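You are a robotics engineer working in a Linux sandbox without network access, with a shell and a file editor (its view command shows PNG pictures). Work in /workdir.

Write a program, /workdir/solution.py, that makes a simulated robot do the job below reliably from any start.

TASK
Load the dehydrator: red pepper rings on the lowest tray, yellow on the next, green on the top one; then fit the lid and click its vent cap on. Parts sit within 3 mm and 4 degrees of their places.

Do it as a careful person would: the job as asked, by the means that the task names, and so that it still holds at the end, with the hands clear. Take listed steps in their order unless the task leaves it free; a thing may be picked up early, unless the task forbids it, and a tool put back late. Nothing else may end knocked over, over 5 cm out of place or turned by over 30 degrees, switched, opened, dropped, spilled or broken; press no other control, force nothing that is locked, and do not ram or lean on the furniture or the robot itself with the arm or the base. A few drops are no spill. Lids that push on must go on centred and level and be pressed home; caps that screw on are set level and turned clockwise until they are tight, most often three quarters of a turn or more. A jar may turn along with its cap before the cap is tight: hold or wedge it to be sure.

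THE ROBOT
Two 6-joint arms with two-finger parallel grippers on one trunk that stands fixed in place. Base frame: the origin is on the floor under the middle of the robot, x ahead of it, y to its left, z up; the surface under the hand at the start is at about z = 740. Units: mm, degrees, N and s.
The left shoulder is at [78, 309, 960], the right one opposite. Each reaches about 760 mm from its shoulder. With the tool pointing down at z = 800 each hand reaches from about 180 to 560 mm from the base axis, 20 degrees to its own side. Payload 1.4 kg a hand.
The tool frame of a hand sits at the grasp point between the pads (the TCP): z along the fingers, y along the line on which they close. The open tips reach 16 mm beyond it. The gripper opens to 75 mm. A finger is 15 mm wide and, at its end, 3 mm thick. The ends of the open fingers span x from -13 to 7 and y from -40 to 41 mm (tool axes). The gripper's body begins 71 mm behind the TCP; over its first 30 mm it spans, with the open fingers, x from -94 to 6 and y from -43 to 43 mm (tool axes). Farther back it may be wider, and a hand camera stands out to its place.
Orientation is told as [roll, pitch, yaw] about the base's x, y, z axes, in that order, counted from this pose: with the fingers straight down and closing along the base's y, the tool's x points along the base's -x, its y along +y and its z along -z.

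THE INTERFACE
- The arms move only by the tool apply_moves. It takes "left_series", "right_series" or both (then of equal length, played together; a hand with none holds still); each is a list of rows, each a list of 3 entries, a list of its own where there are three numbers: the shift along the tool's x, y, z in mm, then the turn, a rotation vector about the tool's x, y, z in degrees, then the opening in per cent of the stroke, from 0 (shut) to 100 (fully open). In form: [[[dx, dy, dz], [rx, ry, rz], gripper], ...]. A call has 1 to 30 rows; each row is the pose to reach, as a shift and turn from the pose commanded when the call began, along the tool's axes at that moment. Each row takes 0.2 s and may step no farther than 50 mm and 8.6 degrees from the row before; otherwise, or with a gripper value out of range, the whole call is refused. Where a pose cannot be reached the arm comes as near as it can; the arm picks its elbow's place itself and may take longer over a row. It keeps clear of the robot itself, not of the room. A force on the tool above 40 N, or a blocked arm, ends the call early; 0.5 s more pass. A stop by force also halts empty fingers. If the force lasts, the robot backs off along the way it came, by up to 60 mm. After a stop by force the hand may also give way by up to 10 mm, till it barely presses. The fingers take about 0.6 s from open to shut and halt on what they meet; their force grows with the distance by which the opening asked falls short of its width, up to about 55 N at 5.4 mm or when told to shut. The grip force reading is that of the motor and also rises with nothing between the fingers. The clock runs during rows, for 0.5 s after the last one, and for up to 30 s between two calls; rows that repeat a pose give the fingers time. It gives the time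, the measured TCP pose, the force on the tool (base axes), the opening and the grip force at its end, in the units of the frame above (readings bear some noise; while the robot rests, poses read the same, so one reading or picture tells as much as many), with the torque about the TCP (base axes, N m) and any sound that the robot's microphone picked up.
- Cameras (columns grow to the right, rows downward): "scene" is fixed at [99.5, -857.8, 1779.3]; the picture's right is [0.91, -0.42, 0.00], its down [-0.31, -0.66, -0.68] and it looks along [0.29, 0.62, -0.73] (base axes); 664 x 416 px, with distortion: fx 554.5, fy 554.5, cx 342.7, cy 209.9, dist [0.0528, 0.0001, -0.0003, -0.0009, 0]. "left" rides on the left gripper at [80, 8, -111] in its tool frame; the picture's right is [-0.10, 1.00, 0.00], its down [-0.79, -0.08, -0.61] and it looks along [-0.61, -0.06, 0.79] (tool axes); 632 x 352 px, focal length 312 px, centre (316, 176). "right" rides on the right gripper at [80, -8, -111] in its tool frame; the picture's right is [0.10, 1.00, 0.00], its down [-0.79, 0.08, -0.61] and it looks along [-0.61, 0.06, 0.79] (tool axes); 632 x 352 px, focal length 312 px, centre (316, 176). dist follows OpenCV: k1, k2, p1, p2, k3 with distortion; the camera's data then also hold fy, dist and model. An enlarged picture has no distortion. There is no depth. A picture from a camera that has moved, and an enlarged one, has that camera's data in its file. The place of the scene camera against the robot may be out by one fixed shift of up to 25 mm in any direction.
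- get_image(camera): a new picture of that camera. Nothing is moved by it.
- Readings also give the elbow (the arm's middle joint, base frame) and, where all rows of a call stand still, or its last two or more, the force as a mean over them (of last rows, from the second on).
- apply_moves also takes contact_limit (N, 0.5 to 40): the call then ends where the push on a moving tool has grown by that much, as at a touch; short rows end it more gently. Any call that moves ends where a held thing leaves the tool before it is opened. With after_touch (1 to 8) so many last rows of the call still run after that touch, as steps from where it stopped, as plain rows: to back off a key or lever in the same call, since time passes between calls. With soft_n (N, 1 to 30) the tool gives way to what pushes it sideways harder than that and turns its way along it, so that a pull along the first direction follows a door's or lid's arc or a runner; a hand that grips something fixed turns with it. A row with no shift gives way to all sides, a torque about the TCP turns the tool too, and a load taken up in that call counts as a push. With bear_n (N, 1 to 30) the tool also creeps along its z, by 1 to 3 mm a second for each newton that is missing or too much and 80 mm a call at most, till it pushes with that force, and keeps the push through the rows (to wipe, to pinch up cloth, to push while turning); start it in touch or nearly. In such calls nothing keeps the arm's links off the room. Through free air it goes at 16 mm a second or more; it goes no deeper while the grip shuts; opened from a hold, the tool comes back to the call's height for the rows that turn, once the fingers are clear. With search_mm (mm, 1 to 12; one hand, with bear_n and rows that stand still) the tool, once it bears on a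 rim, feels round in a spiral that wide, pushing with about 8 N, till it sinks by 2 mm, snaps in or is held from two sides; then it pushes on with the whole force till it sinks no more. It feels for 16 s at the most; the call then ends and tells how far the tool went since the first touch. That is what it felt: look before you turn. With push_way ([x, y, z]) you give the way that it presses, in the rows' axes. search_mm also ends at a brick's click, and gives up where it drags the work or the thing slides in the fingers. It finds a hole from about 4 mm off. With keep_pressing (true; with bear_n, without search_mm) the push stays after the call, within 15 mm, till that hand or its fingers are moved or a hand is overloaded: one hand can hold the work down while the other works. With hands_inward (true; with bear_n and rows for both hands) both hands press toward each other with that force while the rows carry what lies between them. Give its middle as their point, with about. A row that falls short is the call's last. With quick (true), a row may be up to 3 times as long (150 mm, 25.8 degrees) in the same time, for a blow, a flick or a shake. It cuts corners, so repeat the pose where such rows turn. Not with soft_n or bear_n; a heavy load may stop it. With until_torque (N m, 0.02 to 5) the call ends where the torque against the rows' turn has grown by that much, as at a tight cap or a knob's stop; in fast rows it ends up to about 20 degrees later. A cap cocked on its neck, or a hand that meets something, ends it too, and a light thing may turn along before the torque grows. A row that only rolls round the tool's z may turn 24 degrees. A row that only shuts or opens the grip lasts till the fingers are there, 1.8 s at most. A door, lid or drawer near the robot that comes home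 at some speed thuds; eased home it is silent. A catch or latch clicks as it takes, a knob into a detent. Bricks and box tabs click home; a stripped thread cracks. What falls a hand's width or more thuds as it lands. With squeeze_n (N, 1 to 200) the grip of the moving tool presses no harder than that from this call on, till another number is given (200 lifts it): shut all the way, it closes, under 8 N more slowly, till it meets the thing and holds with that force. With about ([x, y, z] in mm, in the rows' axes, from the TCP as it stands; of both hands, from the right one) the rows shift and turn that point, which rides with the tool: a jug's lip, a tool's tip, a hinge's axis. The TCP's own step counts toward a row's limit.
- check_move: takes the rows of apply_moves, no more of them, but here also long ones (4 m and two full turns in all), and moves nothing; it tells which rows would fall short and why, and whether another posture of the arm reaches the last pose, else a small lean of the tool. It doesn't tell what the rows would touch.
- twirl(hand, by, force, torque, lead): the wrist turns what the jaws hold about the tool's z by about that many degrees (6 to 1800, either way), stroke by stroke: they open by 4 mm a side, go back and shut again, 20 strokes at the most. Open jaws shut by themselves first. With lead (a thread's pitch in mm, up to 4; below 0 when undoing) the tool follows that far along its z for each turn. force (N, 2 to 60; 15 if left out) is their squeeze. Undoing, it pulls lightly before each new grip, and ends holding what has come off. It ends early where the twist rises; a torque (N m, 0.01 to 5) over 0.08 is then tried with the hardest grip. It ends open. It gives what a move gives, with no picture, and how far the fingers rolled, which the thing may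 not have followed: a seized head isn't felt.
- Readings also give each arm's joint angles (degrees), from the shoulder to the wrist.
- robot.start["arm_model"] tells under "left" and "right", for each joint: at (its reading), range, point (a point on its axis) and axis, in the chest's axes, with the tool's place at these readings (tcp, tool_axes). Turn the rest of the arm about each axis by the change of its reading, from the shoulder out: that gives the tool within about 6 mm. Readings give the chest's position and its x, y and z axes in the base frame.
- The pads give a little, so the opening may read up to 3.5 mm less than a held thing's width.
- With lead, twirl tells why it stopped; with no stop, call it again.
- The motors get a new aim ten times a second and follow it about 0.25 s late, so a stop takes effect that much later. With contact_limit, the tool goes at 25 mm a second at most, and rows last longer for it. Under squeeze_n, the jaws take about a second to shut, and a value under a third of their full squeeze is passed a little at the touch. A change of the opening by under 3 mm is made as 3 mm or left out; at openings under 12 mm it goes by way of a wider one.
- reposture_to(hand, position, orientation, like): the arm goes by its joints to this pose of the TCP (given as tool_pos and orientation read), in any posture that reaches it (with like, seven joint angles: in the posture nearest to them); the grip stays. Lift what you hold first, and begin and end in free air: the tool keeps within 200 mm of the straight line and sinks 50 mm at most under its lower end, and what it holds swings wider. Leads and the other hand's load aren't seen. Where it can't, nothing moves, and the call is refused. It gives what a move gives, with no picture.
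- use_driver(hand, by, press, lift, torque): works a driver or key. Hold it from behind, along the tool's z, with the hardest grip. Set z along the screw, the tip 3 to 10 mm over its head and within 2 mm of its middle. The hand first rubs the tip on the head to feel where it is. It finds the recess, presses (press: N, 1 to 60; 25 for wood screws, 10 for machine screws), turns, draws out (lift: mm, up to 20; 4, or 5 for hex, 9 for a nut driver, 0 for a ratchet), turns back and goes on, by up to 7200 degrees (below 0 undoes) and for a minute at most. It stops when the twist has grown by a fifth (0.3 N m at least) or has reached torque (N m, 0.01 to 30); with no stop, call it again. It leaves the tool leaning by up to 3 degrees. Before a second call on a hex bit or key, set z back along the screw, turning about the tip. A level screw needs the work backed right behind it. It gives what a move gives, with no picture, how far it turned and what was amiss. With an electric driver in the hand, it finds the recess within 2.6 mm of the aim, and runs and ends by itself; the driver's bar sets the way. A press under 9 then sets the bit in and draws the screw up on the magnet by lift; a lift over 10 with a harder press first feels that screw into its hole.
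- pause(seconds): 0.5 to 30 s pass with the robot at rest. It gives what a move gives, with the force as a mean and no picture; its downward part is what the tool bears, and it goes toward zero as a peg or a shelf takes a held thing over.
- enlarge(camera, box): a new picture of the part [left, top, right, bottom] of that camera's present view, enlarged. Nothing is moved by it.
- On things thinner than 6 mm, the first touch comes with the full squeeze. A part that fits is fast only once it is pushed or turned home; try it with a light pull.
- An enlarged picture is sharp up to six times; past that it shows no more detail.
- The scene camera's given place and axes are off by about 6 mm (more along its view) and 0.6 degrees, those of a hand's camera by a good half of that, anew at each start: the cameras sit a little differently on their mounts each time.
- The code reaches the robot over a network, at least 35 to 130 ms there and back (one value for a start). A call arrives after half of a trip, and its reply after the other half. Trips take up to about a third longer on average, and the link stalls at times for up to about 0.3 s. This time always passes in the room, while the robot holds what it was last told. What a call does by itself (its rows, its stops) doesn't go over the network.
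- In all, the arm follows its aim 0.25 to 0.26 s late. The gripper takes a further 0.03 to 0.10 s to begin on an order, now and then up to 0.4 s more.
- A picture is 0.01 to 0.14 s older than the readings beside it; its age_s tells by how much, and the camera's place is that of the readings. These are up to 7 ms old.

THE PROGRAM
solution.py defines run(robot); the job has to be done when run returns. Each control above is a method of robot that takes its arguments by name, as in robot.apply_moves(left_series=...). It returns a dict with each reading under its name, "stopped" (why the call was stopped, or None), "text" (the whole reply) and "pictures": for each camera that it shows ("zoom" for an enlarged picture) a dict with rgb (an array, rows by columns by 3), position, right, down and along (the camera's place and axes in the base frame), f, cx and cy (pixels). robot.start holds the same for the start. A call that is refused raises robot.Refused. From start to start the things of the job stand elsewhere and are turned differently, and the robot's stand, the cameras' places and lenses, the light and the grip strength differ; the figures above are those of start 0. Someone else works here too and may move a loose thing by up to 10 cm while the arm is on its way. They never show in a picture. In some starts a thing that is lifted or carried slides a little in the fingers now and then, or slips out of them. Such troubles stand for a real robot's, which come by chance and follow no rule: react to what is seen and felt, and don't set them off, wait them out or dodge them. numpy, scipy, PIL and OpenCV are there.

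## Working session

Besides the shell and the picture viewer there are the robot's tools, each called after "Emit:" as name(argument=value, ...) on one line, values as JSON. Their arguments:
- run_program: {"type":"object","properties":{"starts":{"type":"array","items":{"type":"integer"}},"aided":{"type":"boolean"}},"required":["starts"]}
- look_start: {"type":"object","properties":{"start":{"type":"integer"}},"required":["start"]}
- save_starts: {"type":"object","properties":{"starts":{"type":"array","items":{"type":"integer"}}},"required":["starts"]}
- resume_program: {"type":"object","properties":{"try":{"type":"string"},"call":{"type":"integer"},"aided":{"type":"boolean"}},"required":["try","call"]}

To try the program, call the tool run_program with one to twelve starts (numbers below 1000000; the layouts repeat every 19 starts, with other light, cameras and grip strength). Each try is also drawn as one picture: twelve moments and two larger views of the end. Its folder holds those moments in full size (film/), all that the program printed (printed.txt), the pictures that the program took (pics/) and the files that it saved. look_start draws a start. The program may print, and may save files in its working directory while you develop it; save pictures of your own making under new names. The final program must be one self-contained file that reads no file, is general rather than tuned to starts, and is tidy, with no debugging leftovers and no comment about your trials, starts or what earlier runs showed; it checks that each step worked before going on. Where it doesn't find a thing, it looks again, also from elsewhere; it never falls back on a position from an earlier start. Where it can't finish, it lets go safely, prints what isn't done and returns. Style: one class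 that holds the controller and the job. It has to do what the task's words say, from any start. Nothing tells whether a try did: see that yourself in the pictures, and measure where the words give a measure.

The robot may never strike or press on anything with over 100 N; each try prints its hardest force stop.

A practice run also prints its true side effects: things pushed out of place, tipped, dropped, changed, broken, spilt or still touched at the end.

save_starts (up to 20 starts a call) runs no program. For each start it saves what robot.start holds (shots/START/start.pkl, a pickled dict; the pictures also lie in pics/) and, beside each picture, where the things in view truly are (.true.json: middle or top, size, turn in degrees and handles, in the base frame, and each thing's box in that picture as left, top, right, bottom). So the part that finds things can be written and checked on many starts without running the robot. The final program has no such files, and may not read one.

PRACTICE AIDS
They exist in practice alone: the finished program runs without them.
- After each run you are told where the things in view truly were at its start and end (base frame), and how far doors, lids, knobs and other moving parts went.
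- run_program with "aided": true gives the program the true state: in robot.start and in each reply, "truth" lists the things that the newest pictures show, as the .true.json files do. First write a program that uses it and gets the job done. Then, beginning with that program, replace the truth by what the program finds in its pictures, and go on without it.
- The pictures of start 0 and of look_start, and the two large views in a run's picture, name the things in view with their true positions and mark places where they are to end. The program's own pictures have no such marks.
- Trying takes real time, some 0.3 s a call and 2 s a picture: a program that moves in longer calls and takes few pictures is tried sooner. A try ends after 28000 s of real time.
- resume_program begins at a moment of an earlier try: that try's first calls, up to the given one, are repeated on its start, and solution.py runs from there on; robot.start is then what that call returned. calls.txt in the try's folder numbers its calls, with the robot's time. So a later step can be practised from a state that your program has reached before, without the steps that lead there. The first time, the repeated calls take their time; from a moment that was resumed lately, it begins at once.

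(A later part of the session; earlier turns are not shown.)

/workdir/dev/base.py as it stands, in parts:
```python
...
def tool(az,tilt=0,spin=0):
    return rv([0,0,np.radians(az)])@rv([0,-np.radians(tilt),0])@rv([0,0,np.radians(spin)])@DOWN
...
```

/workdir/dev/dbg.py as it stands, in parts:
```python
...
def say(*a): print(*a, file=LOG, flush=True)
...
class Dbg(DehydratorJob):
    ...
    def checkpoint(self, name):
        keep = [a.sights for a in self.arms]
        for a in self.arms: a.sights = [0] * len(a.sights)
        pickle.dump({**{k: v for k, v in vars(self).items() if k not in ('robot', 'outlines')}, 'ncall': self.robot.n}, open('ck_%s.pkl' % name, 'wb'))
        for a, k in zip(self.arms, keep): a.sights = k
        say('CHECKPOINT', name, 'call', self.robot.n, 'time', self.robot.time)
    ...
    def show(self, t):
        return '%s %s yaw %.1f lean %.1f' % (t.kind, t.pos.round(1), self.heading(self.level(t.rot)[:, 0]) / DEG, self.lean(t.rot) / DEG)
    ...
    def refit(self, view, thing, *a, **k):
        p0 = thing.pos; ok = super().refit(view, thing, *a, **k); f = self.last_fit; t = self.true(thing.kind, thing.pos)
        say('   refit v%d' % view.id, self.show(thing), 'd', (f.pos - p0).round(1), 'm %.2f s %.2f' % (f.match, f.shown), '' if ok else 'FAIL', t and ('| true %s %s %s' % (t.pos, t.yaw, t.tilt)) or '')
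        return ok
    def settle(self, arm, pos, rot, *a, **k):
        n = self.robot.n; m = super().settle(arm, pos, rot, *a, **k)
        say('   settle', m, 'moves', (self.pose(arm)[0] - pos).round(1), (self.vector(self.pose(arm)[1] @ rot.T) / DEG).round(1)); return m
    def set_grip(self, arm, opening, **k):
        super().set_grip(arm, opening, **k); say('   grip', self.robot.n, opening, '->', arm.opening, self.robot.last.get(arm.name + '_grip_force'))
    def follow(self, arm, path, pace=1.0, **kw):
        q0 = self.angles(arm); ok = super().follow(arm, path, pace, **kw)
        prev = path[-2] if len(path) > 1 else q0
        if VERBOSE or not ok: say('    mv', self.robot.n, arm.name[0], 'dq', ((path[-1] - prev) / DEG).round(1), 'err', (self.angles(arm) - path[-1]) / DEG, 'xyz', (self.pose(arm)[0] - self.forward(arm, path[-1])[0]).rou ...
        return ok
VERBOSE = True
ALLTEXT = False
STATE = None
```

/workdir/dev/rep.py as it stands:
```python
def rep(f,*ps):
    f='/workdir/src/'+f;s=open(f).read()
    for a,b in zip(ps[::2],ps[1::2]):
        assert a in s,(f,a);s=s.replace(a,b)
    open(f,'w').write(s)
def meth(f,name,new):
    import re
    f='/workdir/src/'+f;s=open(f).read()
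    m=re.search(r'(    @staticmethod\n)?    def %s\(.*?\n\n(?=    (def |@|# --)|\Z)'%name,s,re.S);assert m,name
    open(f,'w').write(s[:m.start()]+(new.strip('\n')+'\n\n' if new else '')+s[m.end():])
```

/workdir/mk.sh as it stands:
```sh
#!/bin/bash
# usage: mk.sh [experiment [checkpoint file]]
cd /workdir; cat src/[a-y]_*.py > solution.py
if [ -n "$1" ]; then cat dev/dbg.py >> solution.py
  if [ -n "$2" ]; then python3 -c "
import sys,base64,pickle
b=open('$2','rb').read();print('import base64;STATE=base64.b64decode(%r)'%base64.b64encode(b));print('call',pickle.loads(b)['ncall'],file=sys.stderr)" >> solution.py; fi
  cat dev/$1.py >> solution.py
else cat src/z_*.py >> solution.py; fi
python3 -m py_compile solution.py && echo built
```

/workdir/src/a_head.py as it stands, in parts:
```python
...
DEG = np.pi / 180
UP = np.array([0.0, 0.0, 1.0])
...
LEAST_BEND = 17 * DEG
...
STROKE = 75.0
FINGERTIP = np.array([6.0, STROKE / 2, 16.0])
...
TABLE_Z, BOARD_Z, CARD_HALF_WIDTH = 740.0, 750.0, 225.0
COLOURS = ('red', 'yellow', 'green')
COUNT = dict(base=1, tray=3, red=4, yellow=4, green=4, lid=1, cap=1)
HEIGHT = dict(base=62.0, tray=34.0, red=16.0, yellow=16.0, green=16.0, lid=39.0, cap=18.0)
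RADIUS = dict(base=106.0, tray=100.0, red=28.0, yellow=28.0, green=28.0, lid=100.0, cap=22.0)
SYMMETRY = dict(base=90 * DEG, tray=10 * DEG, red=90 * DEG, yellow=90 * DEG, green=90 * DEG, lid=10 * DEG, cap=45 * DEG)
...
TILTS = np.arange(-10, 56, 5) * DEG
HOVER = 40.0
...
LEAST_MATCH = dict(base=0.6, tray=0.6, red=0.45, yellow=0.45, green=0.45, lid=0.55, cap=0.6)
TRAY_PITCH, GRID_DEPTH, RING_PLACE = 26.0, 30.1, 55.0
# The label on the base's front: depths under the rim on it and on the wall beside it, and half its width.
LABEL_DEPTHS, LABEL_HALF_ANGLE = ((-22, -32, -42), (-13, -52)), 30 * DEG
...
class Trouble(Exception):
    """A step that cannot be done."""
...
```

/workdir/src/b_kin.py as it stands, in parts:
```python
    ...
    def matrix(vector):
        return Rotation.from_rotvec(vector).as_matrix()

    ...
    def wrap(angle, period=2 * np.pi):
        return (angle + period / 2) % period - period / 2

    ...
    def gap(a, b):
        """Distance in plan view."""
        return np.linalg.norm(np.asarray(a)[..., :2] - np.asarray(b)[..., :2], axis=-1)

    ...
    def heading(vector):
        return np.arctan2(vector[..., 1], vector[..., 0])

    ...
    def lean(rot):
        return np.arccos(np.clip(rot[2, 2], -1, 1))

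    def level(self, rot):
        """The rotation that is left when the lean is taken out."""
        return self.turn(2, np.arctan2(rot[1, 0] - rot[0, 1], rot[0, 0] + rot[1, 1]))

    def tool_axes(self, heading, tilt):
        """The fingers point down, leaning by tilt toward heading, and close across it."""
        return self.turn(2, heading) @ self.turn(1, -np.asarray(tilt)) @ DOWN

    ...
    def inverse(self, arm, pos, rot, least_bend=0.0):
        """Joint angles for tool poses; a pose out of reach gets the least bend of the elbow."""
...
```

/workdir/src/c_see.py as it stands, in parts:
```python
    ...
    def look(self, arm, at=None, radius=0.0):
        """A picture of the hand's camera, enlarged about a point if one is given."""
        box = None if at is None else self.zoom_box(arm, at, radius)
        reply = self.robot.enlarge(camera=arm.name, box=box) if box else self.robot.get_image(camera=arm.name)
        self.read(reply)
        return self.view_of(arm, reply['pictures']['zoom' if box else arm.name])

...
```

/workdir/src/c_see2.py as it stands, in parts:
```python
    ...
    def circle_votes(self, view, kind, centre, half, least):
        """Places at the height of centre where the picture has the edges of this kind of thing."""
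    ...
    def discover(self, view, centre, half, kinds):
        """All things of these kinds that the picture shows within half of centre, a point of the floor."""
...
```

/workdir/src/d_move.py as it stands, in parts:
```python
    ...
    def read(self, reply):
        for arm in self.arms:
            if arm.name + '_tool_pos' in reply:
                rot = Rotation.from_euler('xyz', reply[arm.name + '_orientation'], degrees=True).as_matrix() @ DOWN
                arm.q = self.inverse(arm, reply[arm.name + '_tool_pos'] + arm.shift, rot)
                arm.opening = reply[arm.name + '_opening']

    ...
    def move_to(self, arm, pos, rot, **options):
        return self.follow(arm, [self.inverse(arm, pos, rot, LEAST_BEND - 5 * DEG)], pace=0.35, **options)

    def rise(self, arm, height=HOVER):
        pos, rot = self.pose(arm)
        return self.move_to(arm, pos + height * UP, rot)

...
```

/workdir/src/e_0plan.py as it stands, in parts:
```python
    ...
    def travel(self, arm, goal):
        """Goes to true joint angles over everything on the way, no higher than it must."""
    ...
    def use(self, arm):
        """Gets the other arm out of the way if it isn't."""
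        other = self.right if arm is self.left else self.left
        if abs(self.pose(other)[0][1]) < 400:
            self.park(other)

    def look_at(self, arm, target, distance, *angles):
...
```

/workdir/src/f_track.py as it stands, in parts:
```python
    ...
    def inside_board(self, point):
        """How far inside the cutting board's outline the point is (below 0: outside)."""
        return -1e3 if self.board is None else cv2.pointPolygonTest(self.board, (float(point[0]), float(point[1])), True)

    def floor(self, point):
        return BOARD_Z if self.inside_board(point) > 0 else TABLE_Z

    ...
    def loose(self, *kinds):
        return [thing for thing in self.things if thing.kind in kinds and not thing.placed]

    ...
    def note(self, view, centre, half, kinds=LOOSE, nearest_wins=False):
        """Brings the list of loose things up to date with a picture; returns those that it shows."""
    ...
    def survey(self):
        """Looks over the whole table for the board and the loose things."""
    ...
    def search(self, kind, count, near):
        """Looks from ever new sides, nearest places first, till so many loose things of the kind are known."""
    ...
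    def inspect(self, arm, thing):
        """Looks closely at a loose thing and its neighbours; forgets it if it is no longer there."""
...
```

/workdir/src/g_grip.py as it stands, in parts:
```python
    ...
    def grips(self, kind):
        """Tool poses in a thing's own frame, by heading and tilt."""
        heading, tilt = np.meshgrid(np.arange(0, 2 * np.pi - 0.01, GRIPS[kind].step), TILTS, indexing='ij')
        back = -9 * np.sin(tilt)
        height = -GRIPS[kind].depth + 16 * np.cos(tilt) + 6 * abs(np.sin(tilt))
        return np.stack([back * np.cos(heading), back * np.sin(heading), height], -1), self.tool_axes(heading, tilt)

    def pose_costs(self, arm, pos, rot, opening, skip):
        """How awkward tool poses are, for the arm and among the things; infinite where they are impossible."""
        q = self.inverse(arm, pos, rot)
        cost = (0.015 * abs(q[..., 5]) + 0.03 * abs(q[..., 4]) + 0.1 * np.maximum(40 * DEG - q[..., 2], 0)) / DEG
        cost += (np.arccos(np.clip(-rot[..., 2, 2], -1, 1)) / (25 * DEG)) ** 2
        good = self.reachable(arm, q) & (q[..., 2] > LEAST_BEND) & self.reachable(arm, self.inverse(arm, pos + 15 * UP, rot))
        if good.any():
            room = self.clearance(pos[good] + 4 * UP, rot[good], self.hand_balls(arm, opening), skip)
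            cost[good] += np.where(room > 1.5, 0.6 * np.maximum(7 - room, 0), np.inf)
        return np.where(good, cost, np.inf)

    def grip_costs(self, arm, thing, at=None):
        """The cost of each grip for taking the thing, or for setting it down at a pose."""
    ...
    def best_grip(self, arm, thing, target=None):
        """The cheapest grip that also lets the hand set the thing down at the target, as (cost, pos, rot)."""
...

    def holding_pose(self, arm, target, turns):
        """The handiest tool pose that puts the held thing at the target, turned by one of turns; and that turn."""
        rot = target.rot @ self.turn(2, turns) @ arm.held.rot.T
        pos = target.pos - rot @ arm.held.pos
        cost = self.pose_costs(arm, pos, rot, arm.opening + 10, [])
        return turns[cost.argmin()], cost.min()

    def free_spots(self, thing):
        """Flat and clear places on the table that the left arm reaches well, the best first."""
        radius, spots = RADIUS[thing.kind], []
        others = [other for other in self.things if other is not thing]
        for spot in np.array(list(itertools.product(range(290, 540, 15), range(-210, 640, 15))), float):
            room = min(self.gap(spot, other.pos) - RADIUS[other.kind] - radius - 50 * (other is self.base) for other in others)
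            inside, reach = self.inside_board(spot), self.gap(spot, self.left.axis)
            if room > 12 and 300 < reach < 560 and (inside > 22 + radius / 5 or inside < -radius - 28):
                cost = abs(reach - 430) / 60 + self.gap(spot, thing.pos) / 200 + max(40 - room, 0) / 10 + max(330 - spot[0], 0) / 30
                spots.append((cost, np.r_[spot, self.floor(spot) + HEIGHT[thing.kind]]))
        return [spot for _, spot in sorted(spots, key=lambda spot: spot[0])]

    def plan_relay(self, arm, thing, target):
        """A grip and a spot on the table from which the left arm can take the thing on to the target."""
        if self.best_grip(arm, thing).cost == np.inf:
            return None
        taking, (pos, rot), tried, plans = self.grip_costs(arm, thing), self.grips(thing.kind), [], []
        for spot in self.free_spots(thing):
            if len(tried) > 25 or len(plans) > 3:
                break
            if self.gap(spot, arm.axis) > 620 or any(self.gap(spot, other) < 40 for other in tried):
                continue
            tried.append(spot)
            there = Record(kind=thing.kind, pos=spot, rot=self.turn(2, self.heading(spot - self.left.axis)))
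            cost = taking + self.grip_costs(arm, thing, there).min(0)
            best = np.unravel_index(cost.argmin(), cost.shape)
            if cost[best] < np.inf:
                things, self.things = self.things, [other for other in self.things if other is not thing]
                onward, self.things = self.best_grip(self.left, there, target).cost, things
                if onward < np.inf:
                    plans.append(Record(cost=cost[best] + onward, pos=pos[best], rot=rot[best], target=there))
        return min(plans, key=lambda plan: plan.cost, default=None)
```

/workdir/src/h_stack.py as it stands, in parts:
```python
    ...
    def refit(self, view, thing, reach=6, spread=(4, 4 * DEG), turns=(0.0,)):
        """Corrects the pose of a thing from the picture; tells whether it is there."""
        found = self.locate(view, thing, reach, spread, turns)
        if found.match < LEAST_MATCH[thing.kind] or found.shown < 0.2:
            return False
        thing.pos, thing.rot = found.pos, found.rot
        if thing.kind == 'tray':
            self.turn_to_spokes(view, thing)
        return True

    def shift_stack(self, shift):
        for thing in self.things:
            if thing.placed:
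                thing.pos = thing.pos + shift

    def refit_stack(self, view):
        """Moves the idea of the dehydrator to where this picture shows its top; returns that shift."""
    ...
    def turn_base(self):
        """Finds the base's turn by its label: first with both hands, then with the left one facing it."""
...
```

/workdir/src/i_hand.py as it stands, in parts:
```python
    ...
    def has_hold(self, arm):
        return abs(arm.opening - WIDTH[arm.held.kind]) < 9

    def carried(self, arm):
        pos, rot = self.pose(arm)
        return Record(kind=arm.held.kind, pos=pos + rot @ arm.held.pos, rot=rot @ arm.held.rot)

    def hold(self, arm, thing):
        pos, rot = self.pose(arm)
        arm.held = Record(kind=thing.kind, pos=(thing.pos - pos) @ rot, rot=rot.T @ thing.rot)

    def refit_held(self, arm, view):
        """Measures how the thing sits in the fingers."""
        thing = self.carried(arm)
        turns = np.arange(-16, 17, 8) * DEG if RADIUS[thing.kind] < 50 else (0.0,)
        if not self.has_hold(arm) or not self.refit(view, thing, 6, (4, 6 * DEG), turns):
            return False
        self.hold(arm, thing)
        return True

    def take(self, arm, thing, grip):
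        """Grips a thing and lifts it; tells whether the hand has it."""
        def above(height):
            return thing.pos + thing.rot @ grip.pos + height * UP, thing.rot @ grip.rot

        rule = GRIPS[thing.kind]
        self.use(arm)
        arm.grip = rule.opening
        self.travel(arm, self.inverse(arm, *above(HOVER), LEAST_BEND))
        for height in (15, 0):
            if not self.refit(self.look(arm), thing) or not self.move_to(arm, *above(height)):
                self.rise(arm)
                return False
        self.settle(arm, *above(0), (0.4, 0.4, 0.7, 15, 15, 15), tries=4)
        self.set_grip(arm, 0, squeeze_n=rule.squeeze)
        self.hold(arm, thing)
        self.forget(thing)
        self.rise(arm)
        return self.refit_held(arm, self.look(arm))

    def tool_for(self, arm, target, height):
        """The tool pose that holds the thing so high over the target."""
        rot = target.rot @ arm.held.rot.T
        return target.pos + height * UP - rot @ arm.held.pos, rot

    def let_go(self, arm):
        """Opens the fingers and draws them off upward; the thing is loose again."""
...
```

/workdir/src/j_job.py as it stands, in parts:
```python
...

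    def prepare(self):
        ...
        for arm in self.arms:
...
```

```bash
cd /workdir/dev; cat > p1.py <<'EOF'
from rep import *
rep('a_head.py',"TRAY_PITCH, GRID_DEPTH, RING_PLACE = 26.0, 30.1, 55.0\n",
"""GRID_DEPTH, RING_PLACE = 30.1, 55.0
# How high the top of a part stands over the top of the one that it is fitted to, and how deep it goes in.
RISE, ENGAGE = dict(tray=26.5, lid=31.0, cap=8.0), dict(tray=7.5, lid=8.0, cap=10.0)
# Where a fingertip stands to drag a thing: so far from its middle, so deep under its top.
DRAGS = dict(red=(0, 9), yellow=(0, 9), green=(0, 9), tray=(68, 14), lid=(70, 29))
HANDY = 11.0
""")
meth('g_grip.py','holding_pose','''
    def handiest(self, arm, target):
        """The target, turned as the held thing's shape allows and the arm likes best; None if it is out of reach."""
        turned = target.rot @ self.turn(2, np.arange(0, 2 * np.pi - 0.01, SYMMETRY[target.kind]))
        rot = turned @ arm.held.rot.T
        cost = self.pose_costs(arm, target.pos - rot @ arm.held.pos, rot, arm.opening + 4, [], -2.0)
        return Record(kind=target.kind, pos=target.pos, rot=turned[cost.argmin()]) if cost.min() < np.inf else None
''')
rep('g_grip.py',"def pose_costs(self, arm, pos, rot, opening, skip):","def pose_costs(self, arm, pos, rot, opening, skip, least_room=1.5):",
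"room > 1.5,","room > least_room,")
meth('g_grip.py','free_spots','''
    def free_spots(self, kind, near, ignore=None):
        """Flat and clear places on the table that the left arm reaches well, the best first."""
        radius, spots = RADIUS[kind], []
        others = [other for other in self.things if other is not ignore]
        for spot in np.array(list(itertools.product(range(260, 540, 15), range(-210, 720, 15))), float):
            room = min(self.gap(spot, other.pos) - RADIUS[other.kind] - radius - 50 * (other is self.base) for other in others)
            inside, reach = self.inside_board(spot), self.gap(spot, self.left.axis)
            if room > 12 and 300 < reach < 560 and spot[0] > 200 + radius and not -radius - 28 < inside < 22 + radius / 5:
                cost = abs(reach - 430) / 60 + self.gap(spot, near) / 200 + max(40 - room, 0) / 10 + max(330 - spot[0], 0) / 30
                spots.append((cost, np.r_[spot, self.floor(spot) + HEIGHT[kind]]))
        return [Record(kind=kind, pos=spot, rot=self.turn(2, self.heading(spot - self.left.axis)))
                for _, spot in sorted(spots, key=lambda spot: spot[0])]

    def cost_there(self, arm, thing, there):
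        """The cost of taking the thing if it lay at another pose."""
        things, self.things = self.things, [there if other is thing else other for other in self.things]
        cost, self.things = self.best_grip(arm, there).cost, things
        return cost
''')
meth('g_grip.py','plan_relay','''
    def plan_relay(self, arm, thing):
        """A grip, and a spot on the table from which the left arm takes the thing with ease."""
        taking, (pos, rot), tried, plans = self.grip_costs(arm, thing), self.grips(thing.kind), [], []
        for there in self.free_spots(thing.kind, thing.pos, thing) if taking.min() < np.inf else ():
            if self.gap(there.pos, arm.axis) > 620 or any(self.gap(there.pos, other) < 40 for other in tried):
                continue
            tried.append(there.pos)
            cost = taking + self.grip_costs(arm, thing, there).min(0)
            best = np.unravel_index(cost.argmin(), cost.shape)
            total = cost[best] + self.cost_there(self.left, thing, there)
            if total < np.inf:
                plans.append(Record(arm=arm, cost=total, pos=pos[best], rot=rot[best], target=there))
            if len(tried) > 25 or len(plans) > 3:
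                break
        return min(plans, key=lambda plan: plan.cost, default=None)

    def can_slide(self, thing, shift):
        """Whether the thing can slide so far without meeting another, the board's edge or the card."""
        way = thing.pos + np.linspace(0.2, 1, 9)[:, None] * shift
        room = min(self.gap(way, other.pos).min() - RADIUS[other.kind] for other in self.things if other is not thing)
        if self.floor(thing.pos) == TABLE_Z:
            room = min(room, *(-self.inside_board(point) for point in way))
        return room > RADIUS[thing.kind] + 8 and way[-1, 0] < max(thing.pos[0], self.card_foot - RADIUS[thing.kind] - 10)

    def plan_drag(self, arm, thing):
        """A stroke of one fingertip that draws the thing to where a hand can take it."""
        (out, depth), plans = DRAGS[thing.kind], []
        finger, turn, tilt = np.array(list(itertools.product((0, -1, 1), np.arange(-45, 46, 7.5) * DEG, TILTS[2:]))).T
        rot = self.tool_axes(self.heading(thing.pos - arm.axis) + turn, tilt)
        tip = np.einsum('nij,nj->ni', rot, np.c_[0 * finger, finger * (FINGERTIP[1] + 1.5), 0 * finger + FINGERTIP[2]])
        tip -= np.outer(FINGERTIP[0] * np.sin(tilt) - depth, UP)
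        for way in self.turn(2, np.arange(60, 301, 15) * DEG)[:, :, 0]:
            start = out * way - tip
            for length in (50, 80, 120, 160):
                if not self.can_slide(thing, length * way):
                    break
                there = Record(kind=thing.kind, pos=thing.pos + length * way, rot=thing.rot)
                cost = np.full(len(finger), min(self.cost_there(other, thing, there) for other in self.arms) + length / 40)
                for opening, share in itertools.product((0, STROKE), (0, 0.5, 1)):
                    chosen = (cost < np.inf) & ((finger != 0) == (opening > 0))
                    skip = [thing] if share or thing.kind in COLOURS else []
                    if chosen.any():
                        at = thing.pos + start[chosen] + share * length * way
                        cost[chosen] += self.pose_costs(arm, at, rot[chosen], opening, skip) / 3 + (opening > 0)
                best = cost.argmin()
                if cost[best] < np.inf:
                    plans.append(Record(arm=arm, cost=cost[best], start=start[best], rot=rot[best], shift=length * way,
                                        opening=STROKE * abs(finger[best])))
        return min(plans, key=lambda plan: plan.cost, default=None)
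''')
meth('i_hand.py','refit_held','''
    def refit_held(self, arm, view):
        """Measures how the thing sits in the fingers, in which it may have slid or swung; tells whether it is there."""
        turns = np.arange(-16, 17, 8) * DEG if RADIUS[arm.held.kind] < 50 else (0.0,)
        best = None
        for swing in np.array([0, 10, -10, 20, -20, 32, -32]) * DEG if self.has_hold(arm) else ():
            thing = self.carried(arm)
            thing.rot = self.matrix(swing * view.tool[:, 1]) @ thing.rot
            if self.refit(view, thing, 6 if swing == 0 else 10, (5, 6 * DEG), turns) and (best is None or thing.match > best.match):
                best = thing
            if best and best.match > 0.7:
                break
        if best:
            self.hold(arm, best)
        return bool(best)
''')
rep('h_stack.py',"thing.pos, thing.rot = found.pos, found.rot","thing.pos, thing.rot, thing.match = found.pos, found.rot, found.match")
rep('i_hand.py',"        self.rise(arm)\n        return self.refit_held(arm, self.look(arm))\n","""        self.rise(arm)
        if self.refit_held(arm, self.look(arm)):
            return True
        self.set_aside(arm)
        return False
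""")
EOF
python3 p1.py
cat >> /workdir/src/i_hand.py <<'EOF'
    def carry_to(self, arm, target):
        """Brings the held thing over the target; tells whether it is still held."""
        self.travel(arm, self.inverse(arm, *self.tool_for(arm, target, HOVER), LEAST_BEND))
        return self.refit_held(arm, self.look(arm))

    def set_down(self, arm, spot):
        """Sets the held thing on a spot of the table; tells whether it got there."""
        spot = self.handiest(arm, spot)
        if spot is None:
            return False
        self.carry_to(arm, spot)
        if self.has_hold(arm):
            self.move_to(arm, *self.tool_for(arm, spot, 8))
            self.move_to(arm, *self.tool_for(arm, spot, -2), learning=0)
        if self.has_hold(arm):
            self.let_go(arm)
        return arm.held is None

    def set_aside(self, arm):
        """Empties the hand: sets down what it holds on a free spot, or looks for what it has lost."""
        kind, here = arm.held.kind, self.pose(arm)[0]
        for spot in self.free_spots(kind, here):
            if not self.has_hold(arm) or self.set_down(arm, spot):
                break
        if arm.held and self.has_hold(arm):
            raise Trouble(f'there is no room to set down the {kind}')
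        if arm.held:
            arm.held, here = None, np.r_[self.pose(arm)[0][:2], BOARD_Z]
            self.set_grip(arm, STROKE)
            view = self.look_at(arm, here, 360)
            if view:
                self.note(view, here, 250)

    def lay_ring(self, arm, target):
        """Guides a ring to its place by pictures that show both it and the tray."""
        for height in (8, 1.5, 1.5, 1.5, 1.5):
            view = self.look(arm)
            shift = self.refit_stack(view)
            if shift is None or not self.refit_held(arm, view):
                return False
            target.pos = target.pos + shift
            pose = self.tool_for(arm, target, height)
            if self.carried(arm).pos[2] > pose[0][2] + 4 - (pose[1] @ arm.held.pos)[2] * -1:
                self.move_to(arm, *pose)
            elif not self.settle(arm, *pose, (1, 1, 0.5, 15, 15, 40), arm.held.pos, 3) and height < 8:
                break
        return self.has_hold(arm)

    def seat(self, arm, target):
        """Lowers a tray or the lid till its foot drops into the rim, trying the likeliest places in turn.

        Where it stays on the rim, it leans toward the right place."""
        places = np.array([(x, y, 0) for x in np.arange(-8, 8.1, 0.5) for y in np.arange(-8, 8.1, 0.5)])
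        odds = -0.5 * (self.gap(places, 0 * UP) / 2.2) ** 2
        for _ in range(12):
            there = Record(pos=target.pos + places[odds.argmax()], rot=target.rot)
            pose = self.tool_for(arm, there, ENGAGE[target.kind] + 3.5)
            self.move_to(arm, *pose)
            self.settle(arm, *pose, (1.5, 1.5, 0.4, 70, 70, 20), arm.held.pos)
            tried = self.carried(arm).pos - target.pos
            self.move_to(arm, *self.tool_for(arm, there, -2), learning=0)
            if not self.refit_held(arm, self.look(arm)):
                return False
            thing = self.carried(arm)
            if thing.pos[2] - target.pos[2] < 2.2 and self.lean(thing.rot) < 1.2 * DEG:
                return True
            odds += np.tanh((places - tried)[:, :2] @ thing.rot[:2, 2] / (2 * DEG)) - 3 * np.exp(-(self.gap(places, tried) / 1.6) ** 2)
            self.rise(arm, 8)
        return False

    def drag(self, thing, plan):
        """Draws a thing over the table with one fingertip."""
        arm, press = plan.arm, 6 * (thing.kind == 'lid') * UP
        self.use(arm)
        arm.grip = plan.opening
        self.travel(arm, self.inverse(arm, thing.pos + plan.start + HOVER * UP, plan.rot, LEAST_BEND))
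        if not self.refit(self.look(arm), thing):
            return
        start = thing.pos + plan.start
        self.move_to(arm, start + 12 * UP, plan.rot)
        self.move_to(arm, start - press, plan.rot, learning=0)
        way = np.linspace(start, start + plan.shift * (1 + 12 / np.linalg.norm(plan.shift)), 6)[1:] - press
        self.follow(arm, list(self.inverse(arm, way, plan.rot, LEAST_BEND - 5 * DEG)), pace=0.2, learning=0)
        thing.pos = thing.pos + plan.shift
        self.move_to(arm, way[-1] - 5 * plan.shift / np.linalg.norm(plan.shift) + HOVER * UP, plan.rot, learning=0)

EOF
python3 - <<'EOF'
from rep import *
rep('i_hand.py',"            if self.carried(arm).pos[2] > pose[0][2] + 4 - (pose[1] @ arm.held.pos)[2] * -1:\n","            if self.pose(arm)[0][2] > pose[0][2] + 4:\n")
EOF
cat >> /workdir/src/h_stack.py <<'EOF'
    def find_stack(self):
        """Looks at the dehydrator from above, and follows it if it was moved; returns the picture."""
        for distance, turn in ((210, 0), (360, 0), (360, 30)):
            top = self.stack[-1]
            view = self.look_at(self.left, top.pos, distance, turn, -4)
            if view and self.refit_stack(view) is not None:
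                return view
            for middle in self.circle_votes(view, top.kind, top.pos, 130, 0.2) if view else ():
                moved = Record(kind=top.kind, pos=middle, rot=top.rot)
                if self.refit(view, moved) and abs(moved.pos[2] - top.pos[2]) < 8:
                    self.shift_stack(moved.pos - top.pos)
                    self.turn_base()
                    return self.find_stack()
        raise Trouble('the dehydrator was not found again')

    def place_on_top(self, kind):
        return Record(kind=kind, pos=self.stack[-1].pos + RISE[kind] * UP, rot=self.base.rot)

    def ring_places(self, colour):
        middle = self.stack[-1].pos + (HEIGHT[colour] - GRID_DEPTH) * UP
        spokes = (self.base.rot @ self.turn(2, np.arange(45, 360, 90) * DEG))[:, :, 0]
        return [Record(kind=colour, pos=middle + RING_PLACE * spoke, rot=self.base.rot) for spoke in spokes]

    def check_rings(self, colour):
        """Looks which rings lie on the top tray, and returns the places that still lack theirs."""
        view, tray = self.find_stack(), self.stack[-1]
        def inside(thing):
            return thing.kind in COLOURS and self.gap(thing.pos, tray.pos) < 100 and thing.pos[2] > tray.pos[2] - 24

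        known = list(filter(inside, self.things))
        rings = [ring for ring in known if self.refit(view, ring, 4, (2, 3 * DEG), np.arange(-8, 9, 4) * DEG)]
        for ring in filter(inside, self.discover(view, tray.pos - GRID_DEPTH * UP, 90, COLOURS)):
            if all(self.gap(ring.pos, other.pos) > 20 for other in rings):
                rings.append(Record(**vars(ring), placed=False, range=0.0))
        self.things = [thing for thing in self.things if not any(thing is ring for ring in known)] + rings
        places, empty = self.ring_places(colour), []
        for ring in rings:
            place, give = min(places, key=lambda place: self.gap(place.pos, ring.pos)), 1.25 if ring.placed else 1.0
            turn = self.wrap(self.heading((place.rot.T @ ring.rot)[:, 0]), SYMMETRY[colour])
            ring.placed = (ring.kind == colour and self.gap(ring.pos, place.pos) < 2.0 * give and abs(turn) < 2.6 * DEG * give
                           and ring.pos[2] < place.pos[2] + 3 and self.lean(ring.rot) < 5 * DEG)
        return [place for place in places if not any(ring.placed and self.gap(ring.pos, place.pos) < 5 for ring in rings)]

EOF
cat >> /workdir/src/j_job.py <<'EOF'
    def relay(self, thing):
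        """Brings a thing into the left arm's easy reach, or nearer to it; tells whether there was a way."""
        for planner in (self.plan_relay, self.plan_drag)[:1 + (thing.kind in DRAGS)]:
            plan = min(filter(None, (planner(arm, thing) for arm in self.arms)), key=lambda plan: plan.cost, default=None)
            if plan is None:
                continue
            plan = self.inspect(plan.arm, thing) and planner(plan.arm, thing)
            if plan and planner == self.plan_drag:
                self.drag(thing, plan)
            elif plan and self.take(plan.arm, thing, plan) and not self.set_down(plan.arm, plan.target):
                self.set_aside(plan.arm)
            if plan is not None:
                return True
        return False

    def choose(self, things, targets):
        """The handiest grip by which the left arm can bring one of the things to one of the targets."""
        choices = [Record(thing=thing, target=target, **vars(self.best_grip(self.left, thing, target)))
                   for thing, target in itertools.product(things, targets)]
        return min(choices, key=lambda choice: choice.cost)

    def fetch(self, kind, targets):
        """Takes a thing of the kind into the left hand, relaying it if need be; returns the target for it, or None."""
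        for _ in range(8):
            if not self.search(kind, 1, self.base.pos):
                raise Trouble(f'no {NAMES[kind]} was found')
            things = self.loose(kind)
            things = [thing for thing in things if self.gap(thing.pos, self.base.pos) < 100] or things
            choice = self.choose(things, targets)
            if choice.cost > HANDY and any(self.relay(thing) for thing in sorted(things, key=lambda thing: self.gap(thing.pos, self.left.axis))):
                continue
            if choice.cost == np.inf:
                self.survey()
            elif self.gap(choice.thing.pos, self.base.pos) < 100 or self.inspect(self.left, choice.thing):
                choice = self.choose([choice.thing], targets)
                if choice.cost < np.inf and (kind in COLOURS or self.rehearse(choice)) and self.take(self.left, choice.thing, choice):
                    return choice.target
        raise Trouble(f'no {NAMES[kind]} could be taken')

    def rehearse(self, choice):
        """Measures the dehydrator from just over the pose in which the hand will fit a part that hides it."""
        arm, target = self.left, choice.target
        self.hold(arm, target)
        arm.held = Record(kind=target.kind, pos=-choice.pos @ choice.rot, rot=choice.rot.T)
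        target, arm.grip = self.handiest(arm, target), STROKE
        pose, arm.held = self.tool_for(arm, target, 15), None
        self.travel(arm, self.inverse(arm, pose[0] + HOVER * UP, pose[1], LEAST_BEND))
        self.refit_stack(self.look(arm)) is not None and self.move_to(arm, *pose)
        shift = self.refit_stack(self.look(arm))
        self.rise(arm)
        choice.target.pos = self.place_on_top(target.kind).pos
        return shift is not None

    def add_part(self, kind):
        """Fits a tray or the lid onto the stack."""
        arm = self.left
        for _ in range(5):
            self.find_stack()
            target = self.handiest(arm, self.fetch(kind, [self.place_on_top(kind)]))
            if not (target and self.carry_to(arm, target) and self.seat(arm, target)):
                self.set_aside(arm)
                continue
            part = self.let_go(arm)
            if self.refit(self.look(arm), part) and abs(part.pos[2] - target.pos[2]) < 2.5 and self.lean(part.rot) < 1.2 * DEG:
                self.shift_stack((part.pos - target.pos) * (1, 1, 0))
                part.placed, part.rot = True, self.level(part.rot)
                self.stack.append(part)
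                return
        raise Trouble(f'the {NAMES[kind]} would not go into place')

    def add_rings(self, colour):
        """Lays four rings of the colour on the top tray, and again where one is off its place."""
        arm = self.left
        for _ in range(14):
            empty = self.check_rings(colour)
            if not empty:
                return
            target = self.handiest(arm, self.fetch(colour, empty))
            if target:
                self.travel(arm, self.inverse(arm, *self.tool_for(arm, target, HOVER), LEAST_BEND))
            if target and self.lay_ring(arm, target):
                self.let_go(arm)
            else:
                self.set_aside(arm)
        raise Trouble(f'the {colour} rings would not go into place')

EOF
python3 - <<'EOF'
from rep import *
rep('a_head.py',"HEIGHT = dict(","NAMES = dict(tray='tray', lid='lid', cap='vent cap', **{colour: colour + ' pepper ring' for colour in COLOURS})\nHEIGHT = dict(")
rep('j_job.py',"        self.hold(arm, target)\n","")
rep('j_job.py',"        self.refit_stack(self.look(arm)) is not None and self.move_to(arm, *pose)\n","        if self.refit_stack(self.look(arm)) is not None:\n            self.move_to(arm, *pose)\n")
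s=open('dbg.py').read()
s=s.replace("VERBOSE = True\n","""def _trace(name):
    f = getattr(DehydratorJob, name)
    def g(self, *a, **k):
        say('>' + name, self.robot.n, *[self.show(x) if hasattr(x, 'kind') else getattr(x, 'name', x if isinstance(x, str) else 'cost %.1f tilt %.0f' % (x.cost, np.arccos(-x.rot[2, 2]) / DEG) if hasattr(x, 'cost') else '') for x in a])
        self.tag = name; r = f(self, *a, **k)
        if name in ('take', 'inspect', 'seat', 'lay_ring', 'relay', 'set_down') and not r: say('<' + name, 'FAILED')
        if name == 'check_rings': say('<check_rings empty', len(r))
        return r
    setattr(Dbg, name, g)
for _n in 'take inspect seat lay_ring relay drag set_down set_aside check_rings rehearse survey add_part add_rings'.split(): _trace(_n)
VERBOSE = False
""")
open('dbg.py','w').write(s)
EOF
cat > x8.py <<'EOF'
class X(Dbg):
    def main(s):
        s.add_part('tray');s.checkpoint('tray1')
        s.add_rings('red');s.checkpoint('red')
def run(robot): X(robot,STATE).main()
EOF
cd ..; ./mk.sh x8 runs/013_start4/ck_prep.pkl
```

```text
builtcall 74
```

Emit:
resume_program(try="013_start4", call=74, aided=true)

```text
start 4: the program crashed; ended at 753 s after 355 calls; force stops 0; side effects: none; picture: runs/018_start4/film.png
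truly, at the start (base frame, mm): dehydrator base middle [454.0, 262.0, 771.0], turned -95.0 degrees; drying tray middle [275.0, 519.0, 757.0], turned 5.0 degrees; red pepper ring middle [355.0, -89.0, 758.0], turned -171.0 degrees; red pepper ring middle [230.0, -15.0, 758.0], turned 24.0 degrees; red pepper ring middle [561.0, 88.0, 748.0], turned -54.0 degrees; red pepper ring middle [228.0, 71.0, 758.0], turned 54.0 degrees; drying tray middle [396.0, 772.0, 757.0], turned 94.0 degrees; yellow pepper ring middle [316.0, 71.0, 758.0], turned 83.0 degrees; yellow pepper ring middle [272.0, -189.0, 758.0], turned -46.0 degrees; yellow pepper ring middle [273.0, -94.0, 758.0], turned 81.0 degrees; yellow pepper ring middle [428.0, -129.0, 758.0], turned -77.0 degrees; drying tray middle [499.0, 500.0, 757.0], turned -1.0 degrees; green pepper ring middle [442.0, -19.0, 758.0], turned -151.0 degrees; green pepper ring middle [322.0, -290.0, 748.0], turned -13.0 degrees; green pepper ring middle [402.0, 73.0, 758.0], turned 79.0 degrees; green pepper ring middle [318.0, -12.0, 758.0], turned 66.0 degrees
truly, at the end (base frame, mm): dehydrator base middle [454.0, 262.0, 771.0], turned -95.0 degrees; drying tray middle [454.0, 263.0, 812.0], turned -54.0 degrees; red pepper ring middle [489.0, 223.0, 807.0], turned 85.0 degrees; red pepper ring middle [418.0, 305.0, 807.0], turned 86.0 degrees; red pepper ring middle [357.0, 589.0, 748.0], turned 45.0 degrees; red pepper ring middle [522.0, 45.0, 748.0], turned 152.0 degrees; drying tray middle [396.0, 772.0, 757.0], turned 94.0 degrees; yellow pepper ring middle [316.0, 71.0, 758.0], turned 83.0 degrees; yellow pepper ring middle [272.0, -189.0, 758.0], turned -46.0 degrees; yellow pepper ring middle [273.0, -94.0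, 758.0], turned 81.0 degrees; yellow pepper ring middle [428.0, -129.0, 758.0], turned -77.0 degrees; drying tray middle [499.0, 500.0, 757.0], turned -1.0 degrees; green pepper ring middle [442.0, -19.0, 758.0], turned -151.0 degrees; green pepper ring middle [322.0, -290.0, 748.0], turned -13.0 degrees; green pepper ring middle [402.0, 73.0, 758.0], turned 79.0 degrees; green pepper ring middle [318.0, -12.0, 758.0], turned 66.0 degrees
Traceback (most recent call last):
  File "solution.py", line 1462, in run
    def run(robot): X(robot,STATE).main()
                    ~~~~~~~~~~~~~~~~~~~^^
  File "solution.py", line 1461, in main
    s.add_rings('red');s.checkpoint('red')
    ~~~~~~~~~~~^^^^^^^
  File "solution.py", line 1448, in g
    self.tag = name; r = f(self, *a, **k)
                         ~^^^^^^^^^^^^^^^
  File "solution.py", line 1378, in add_rings
    raise Trouble(f'the {colour} rings would not go into place')
<run_path>.Trouble: the red rings would not go into place
```

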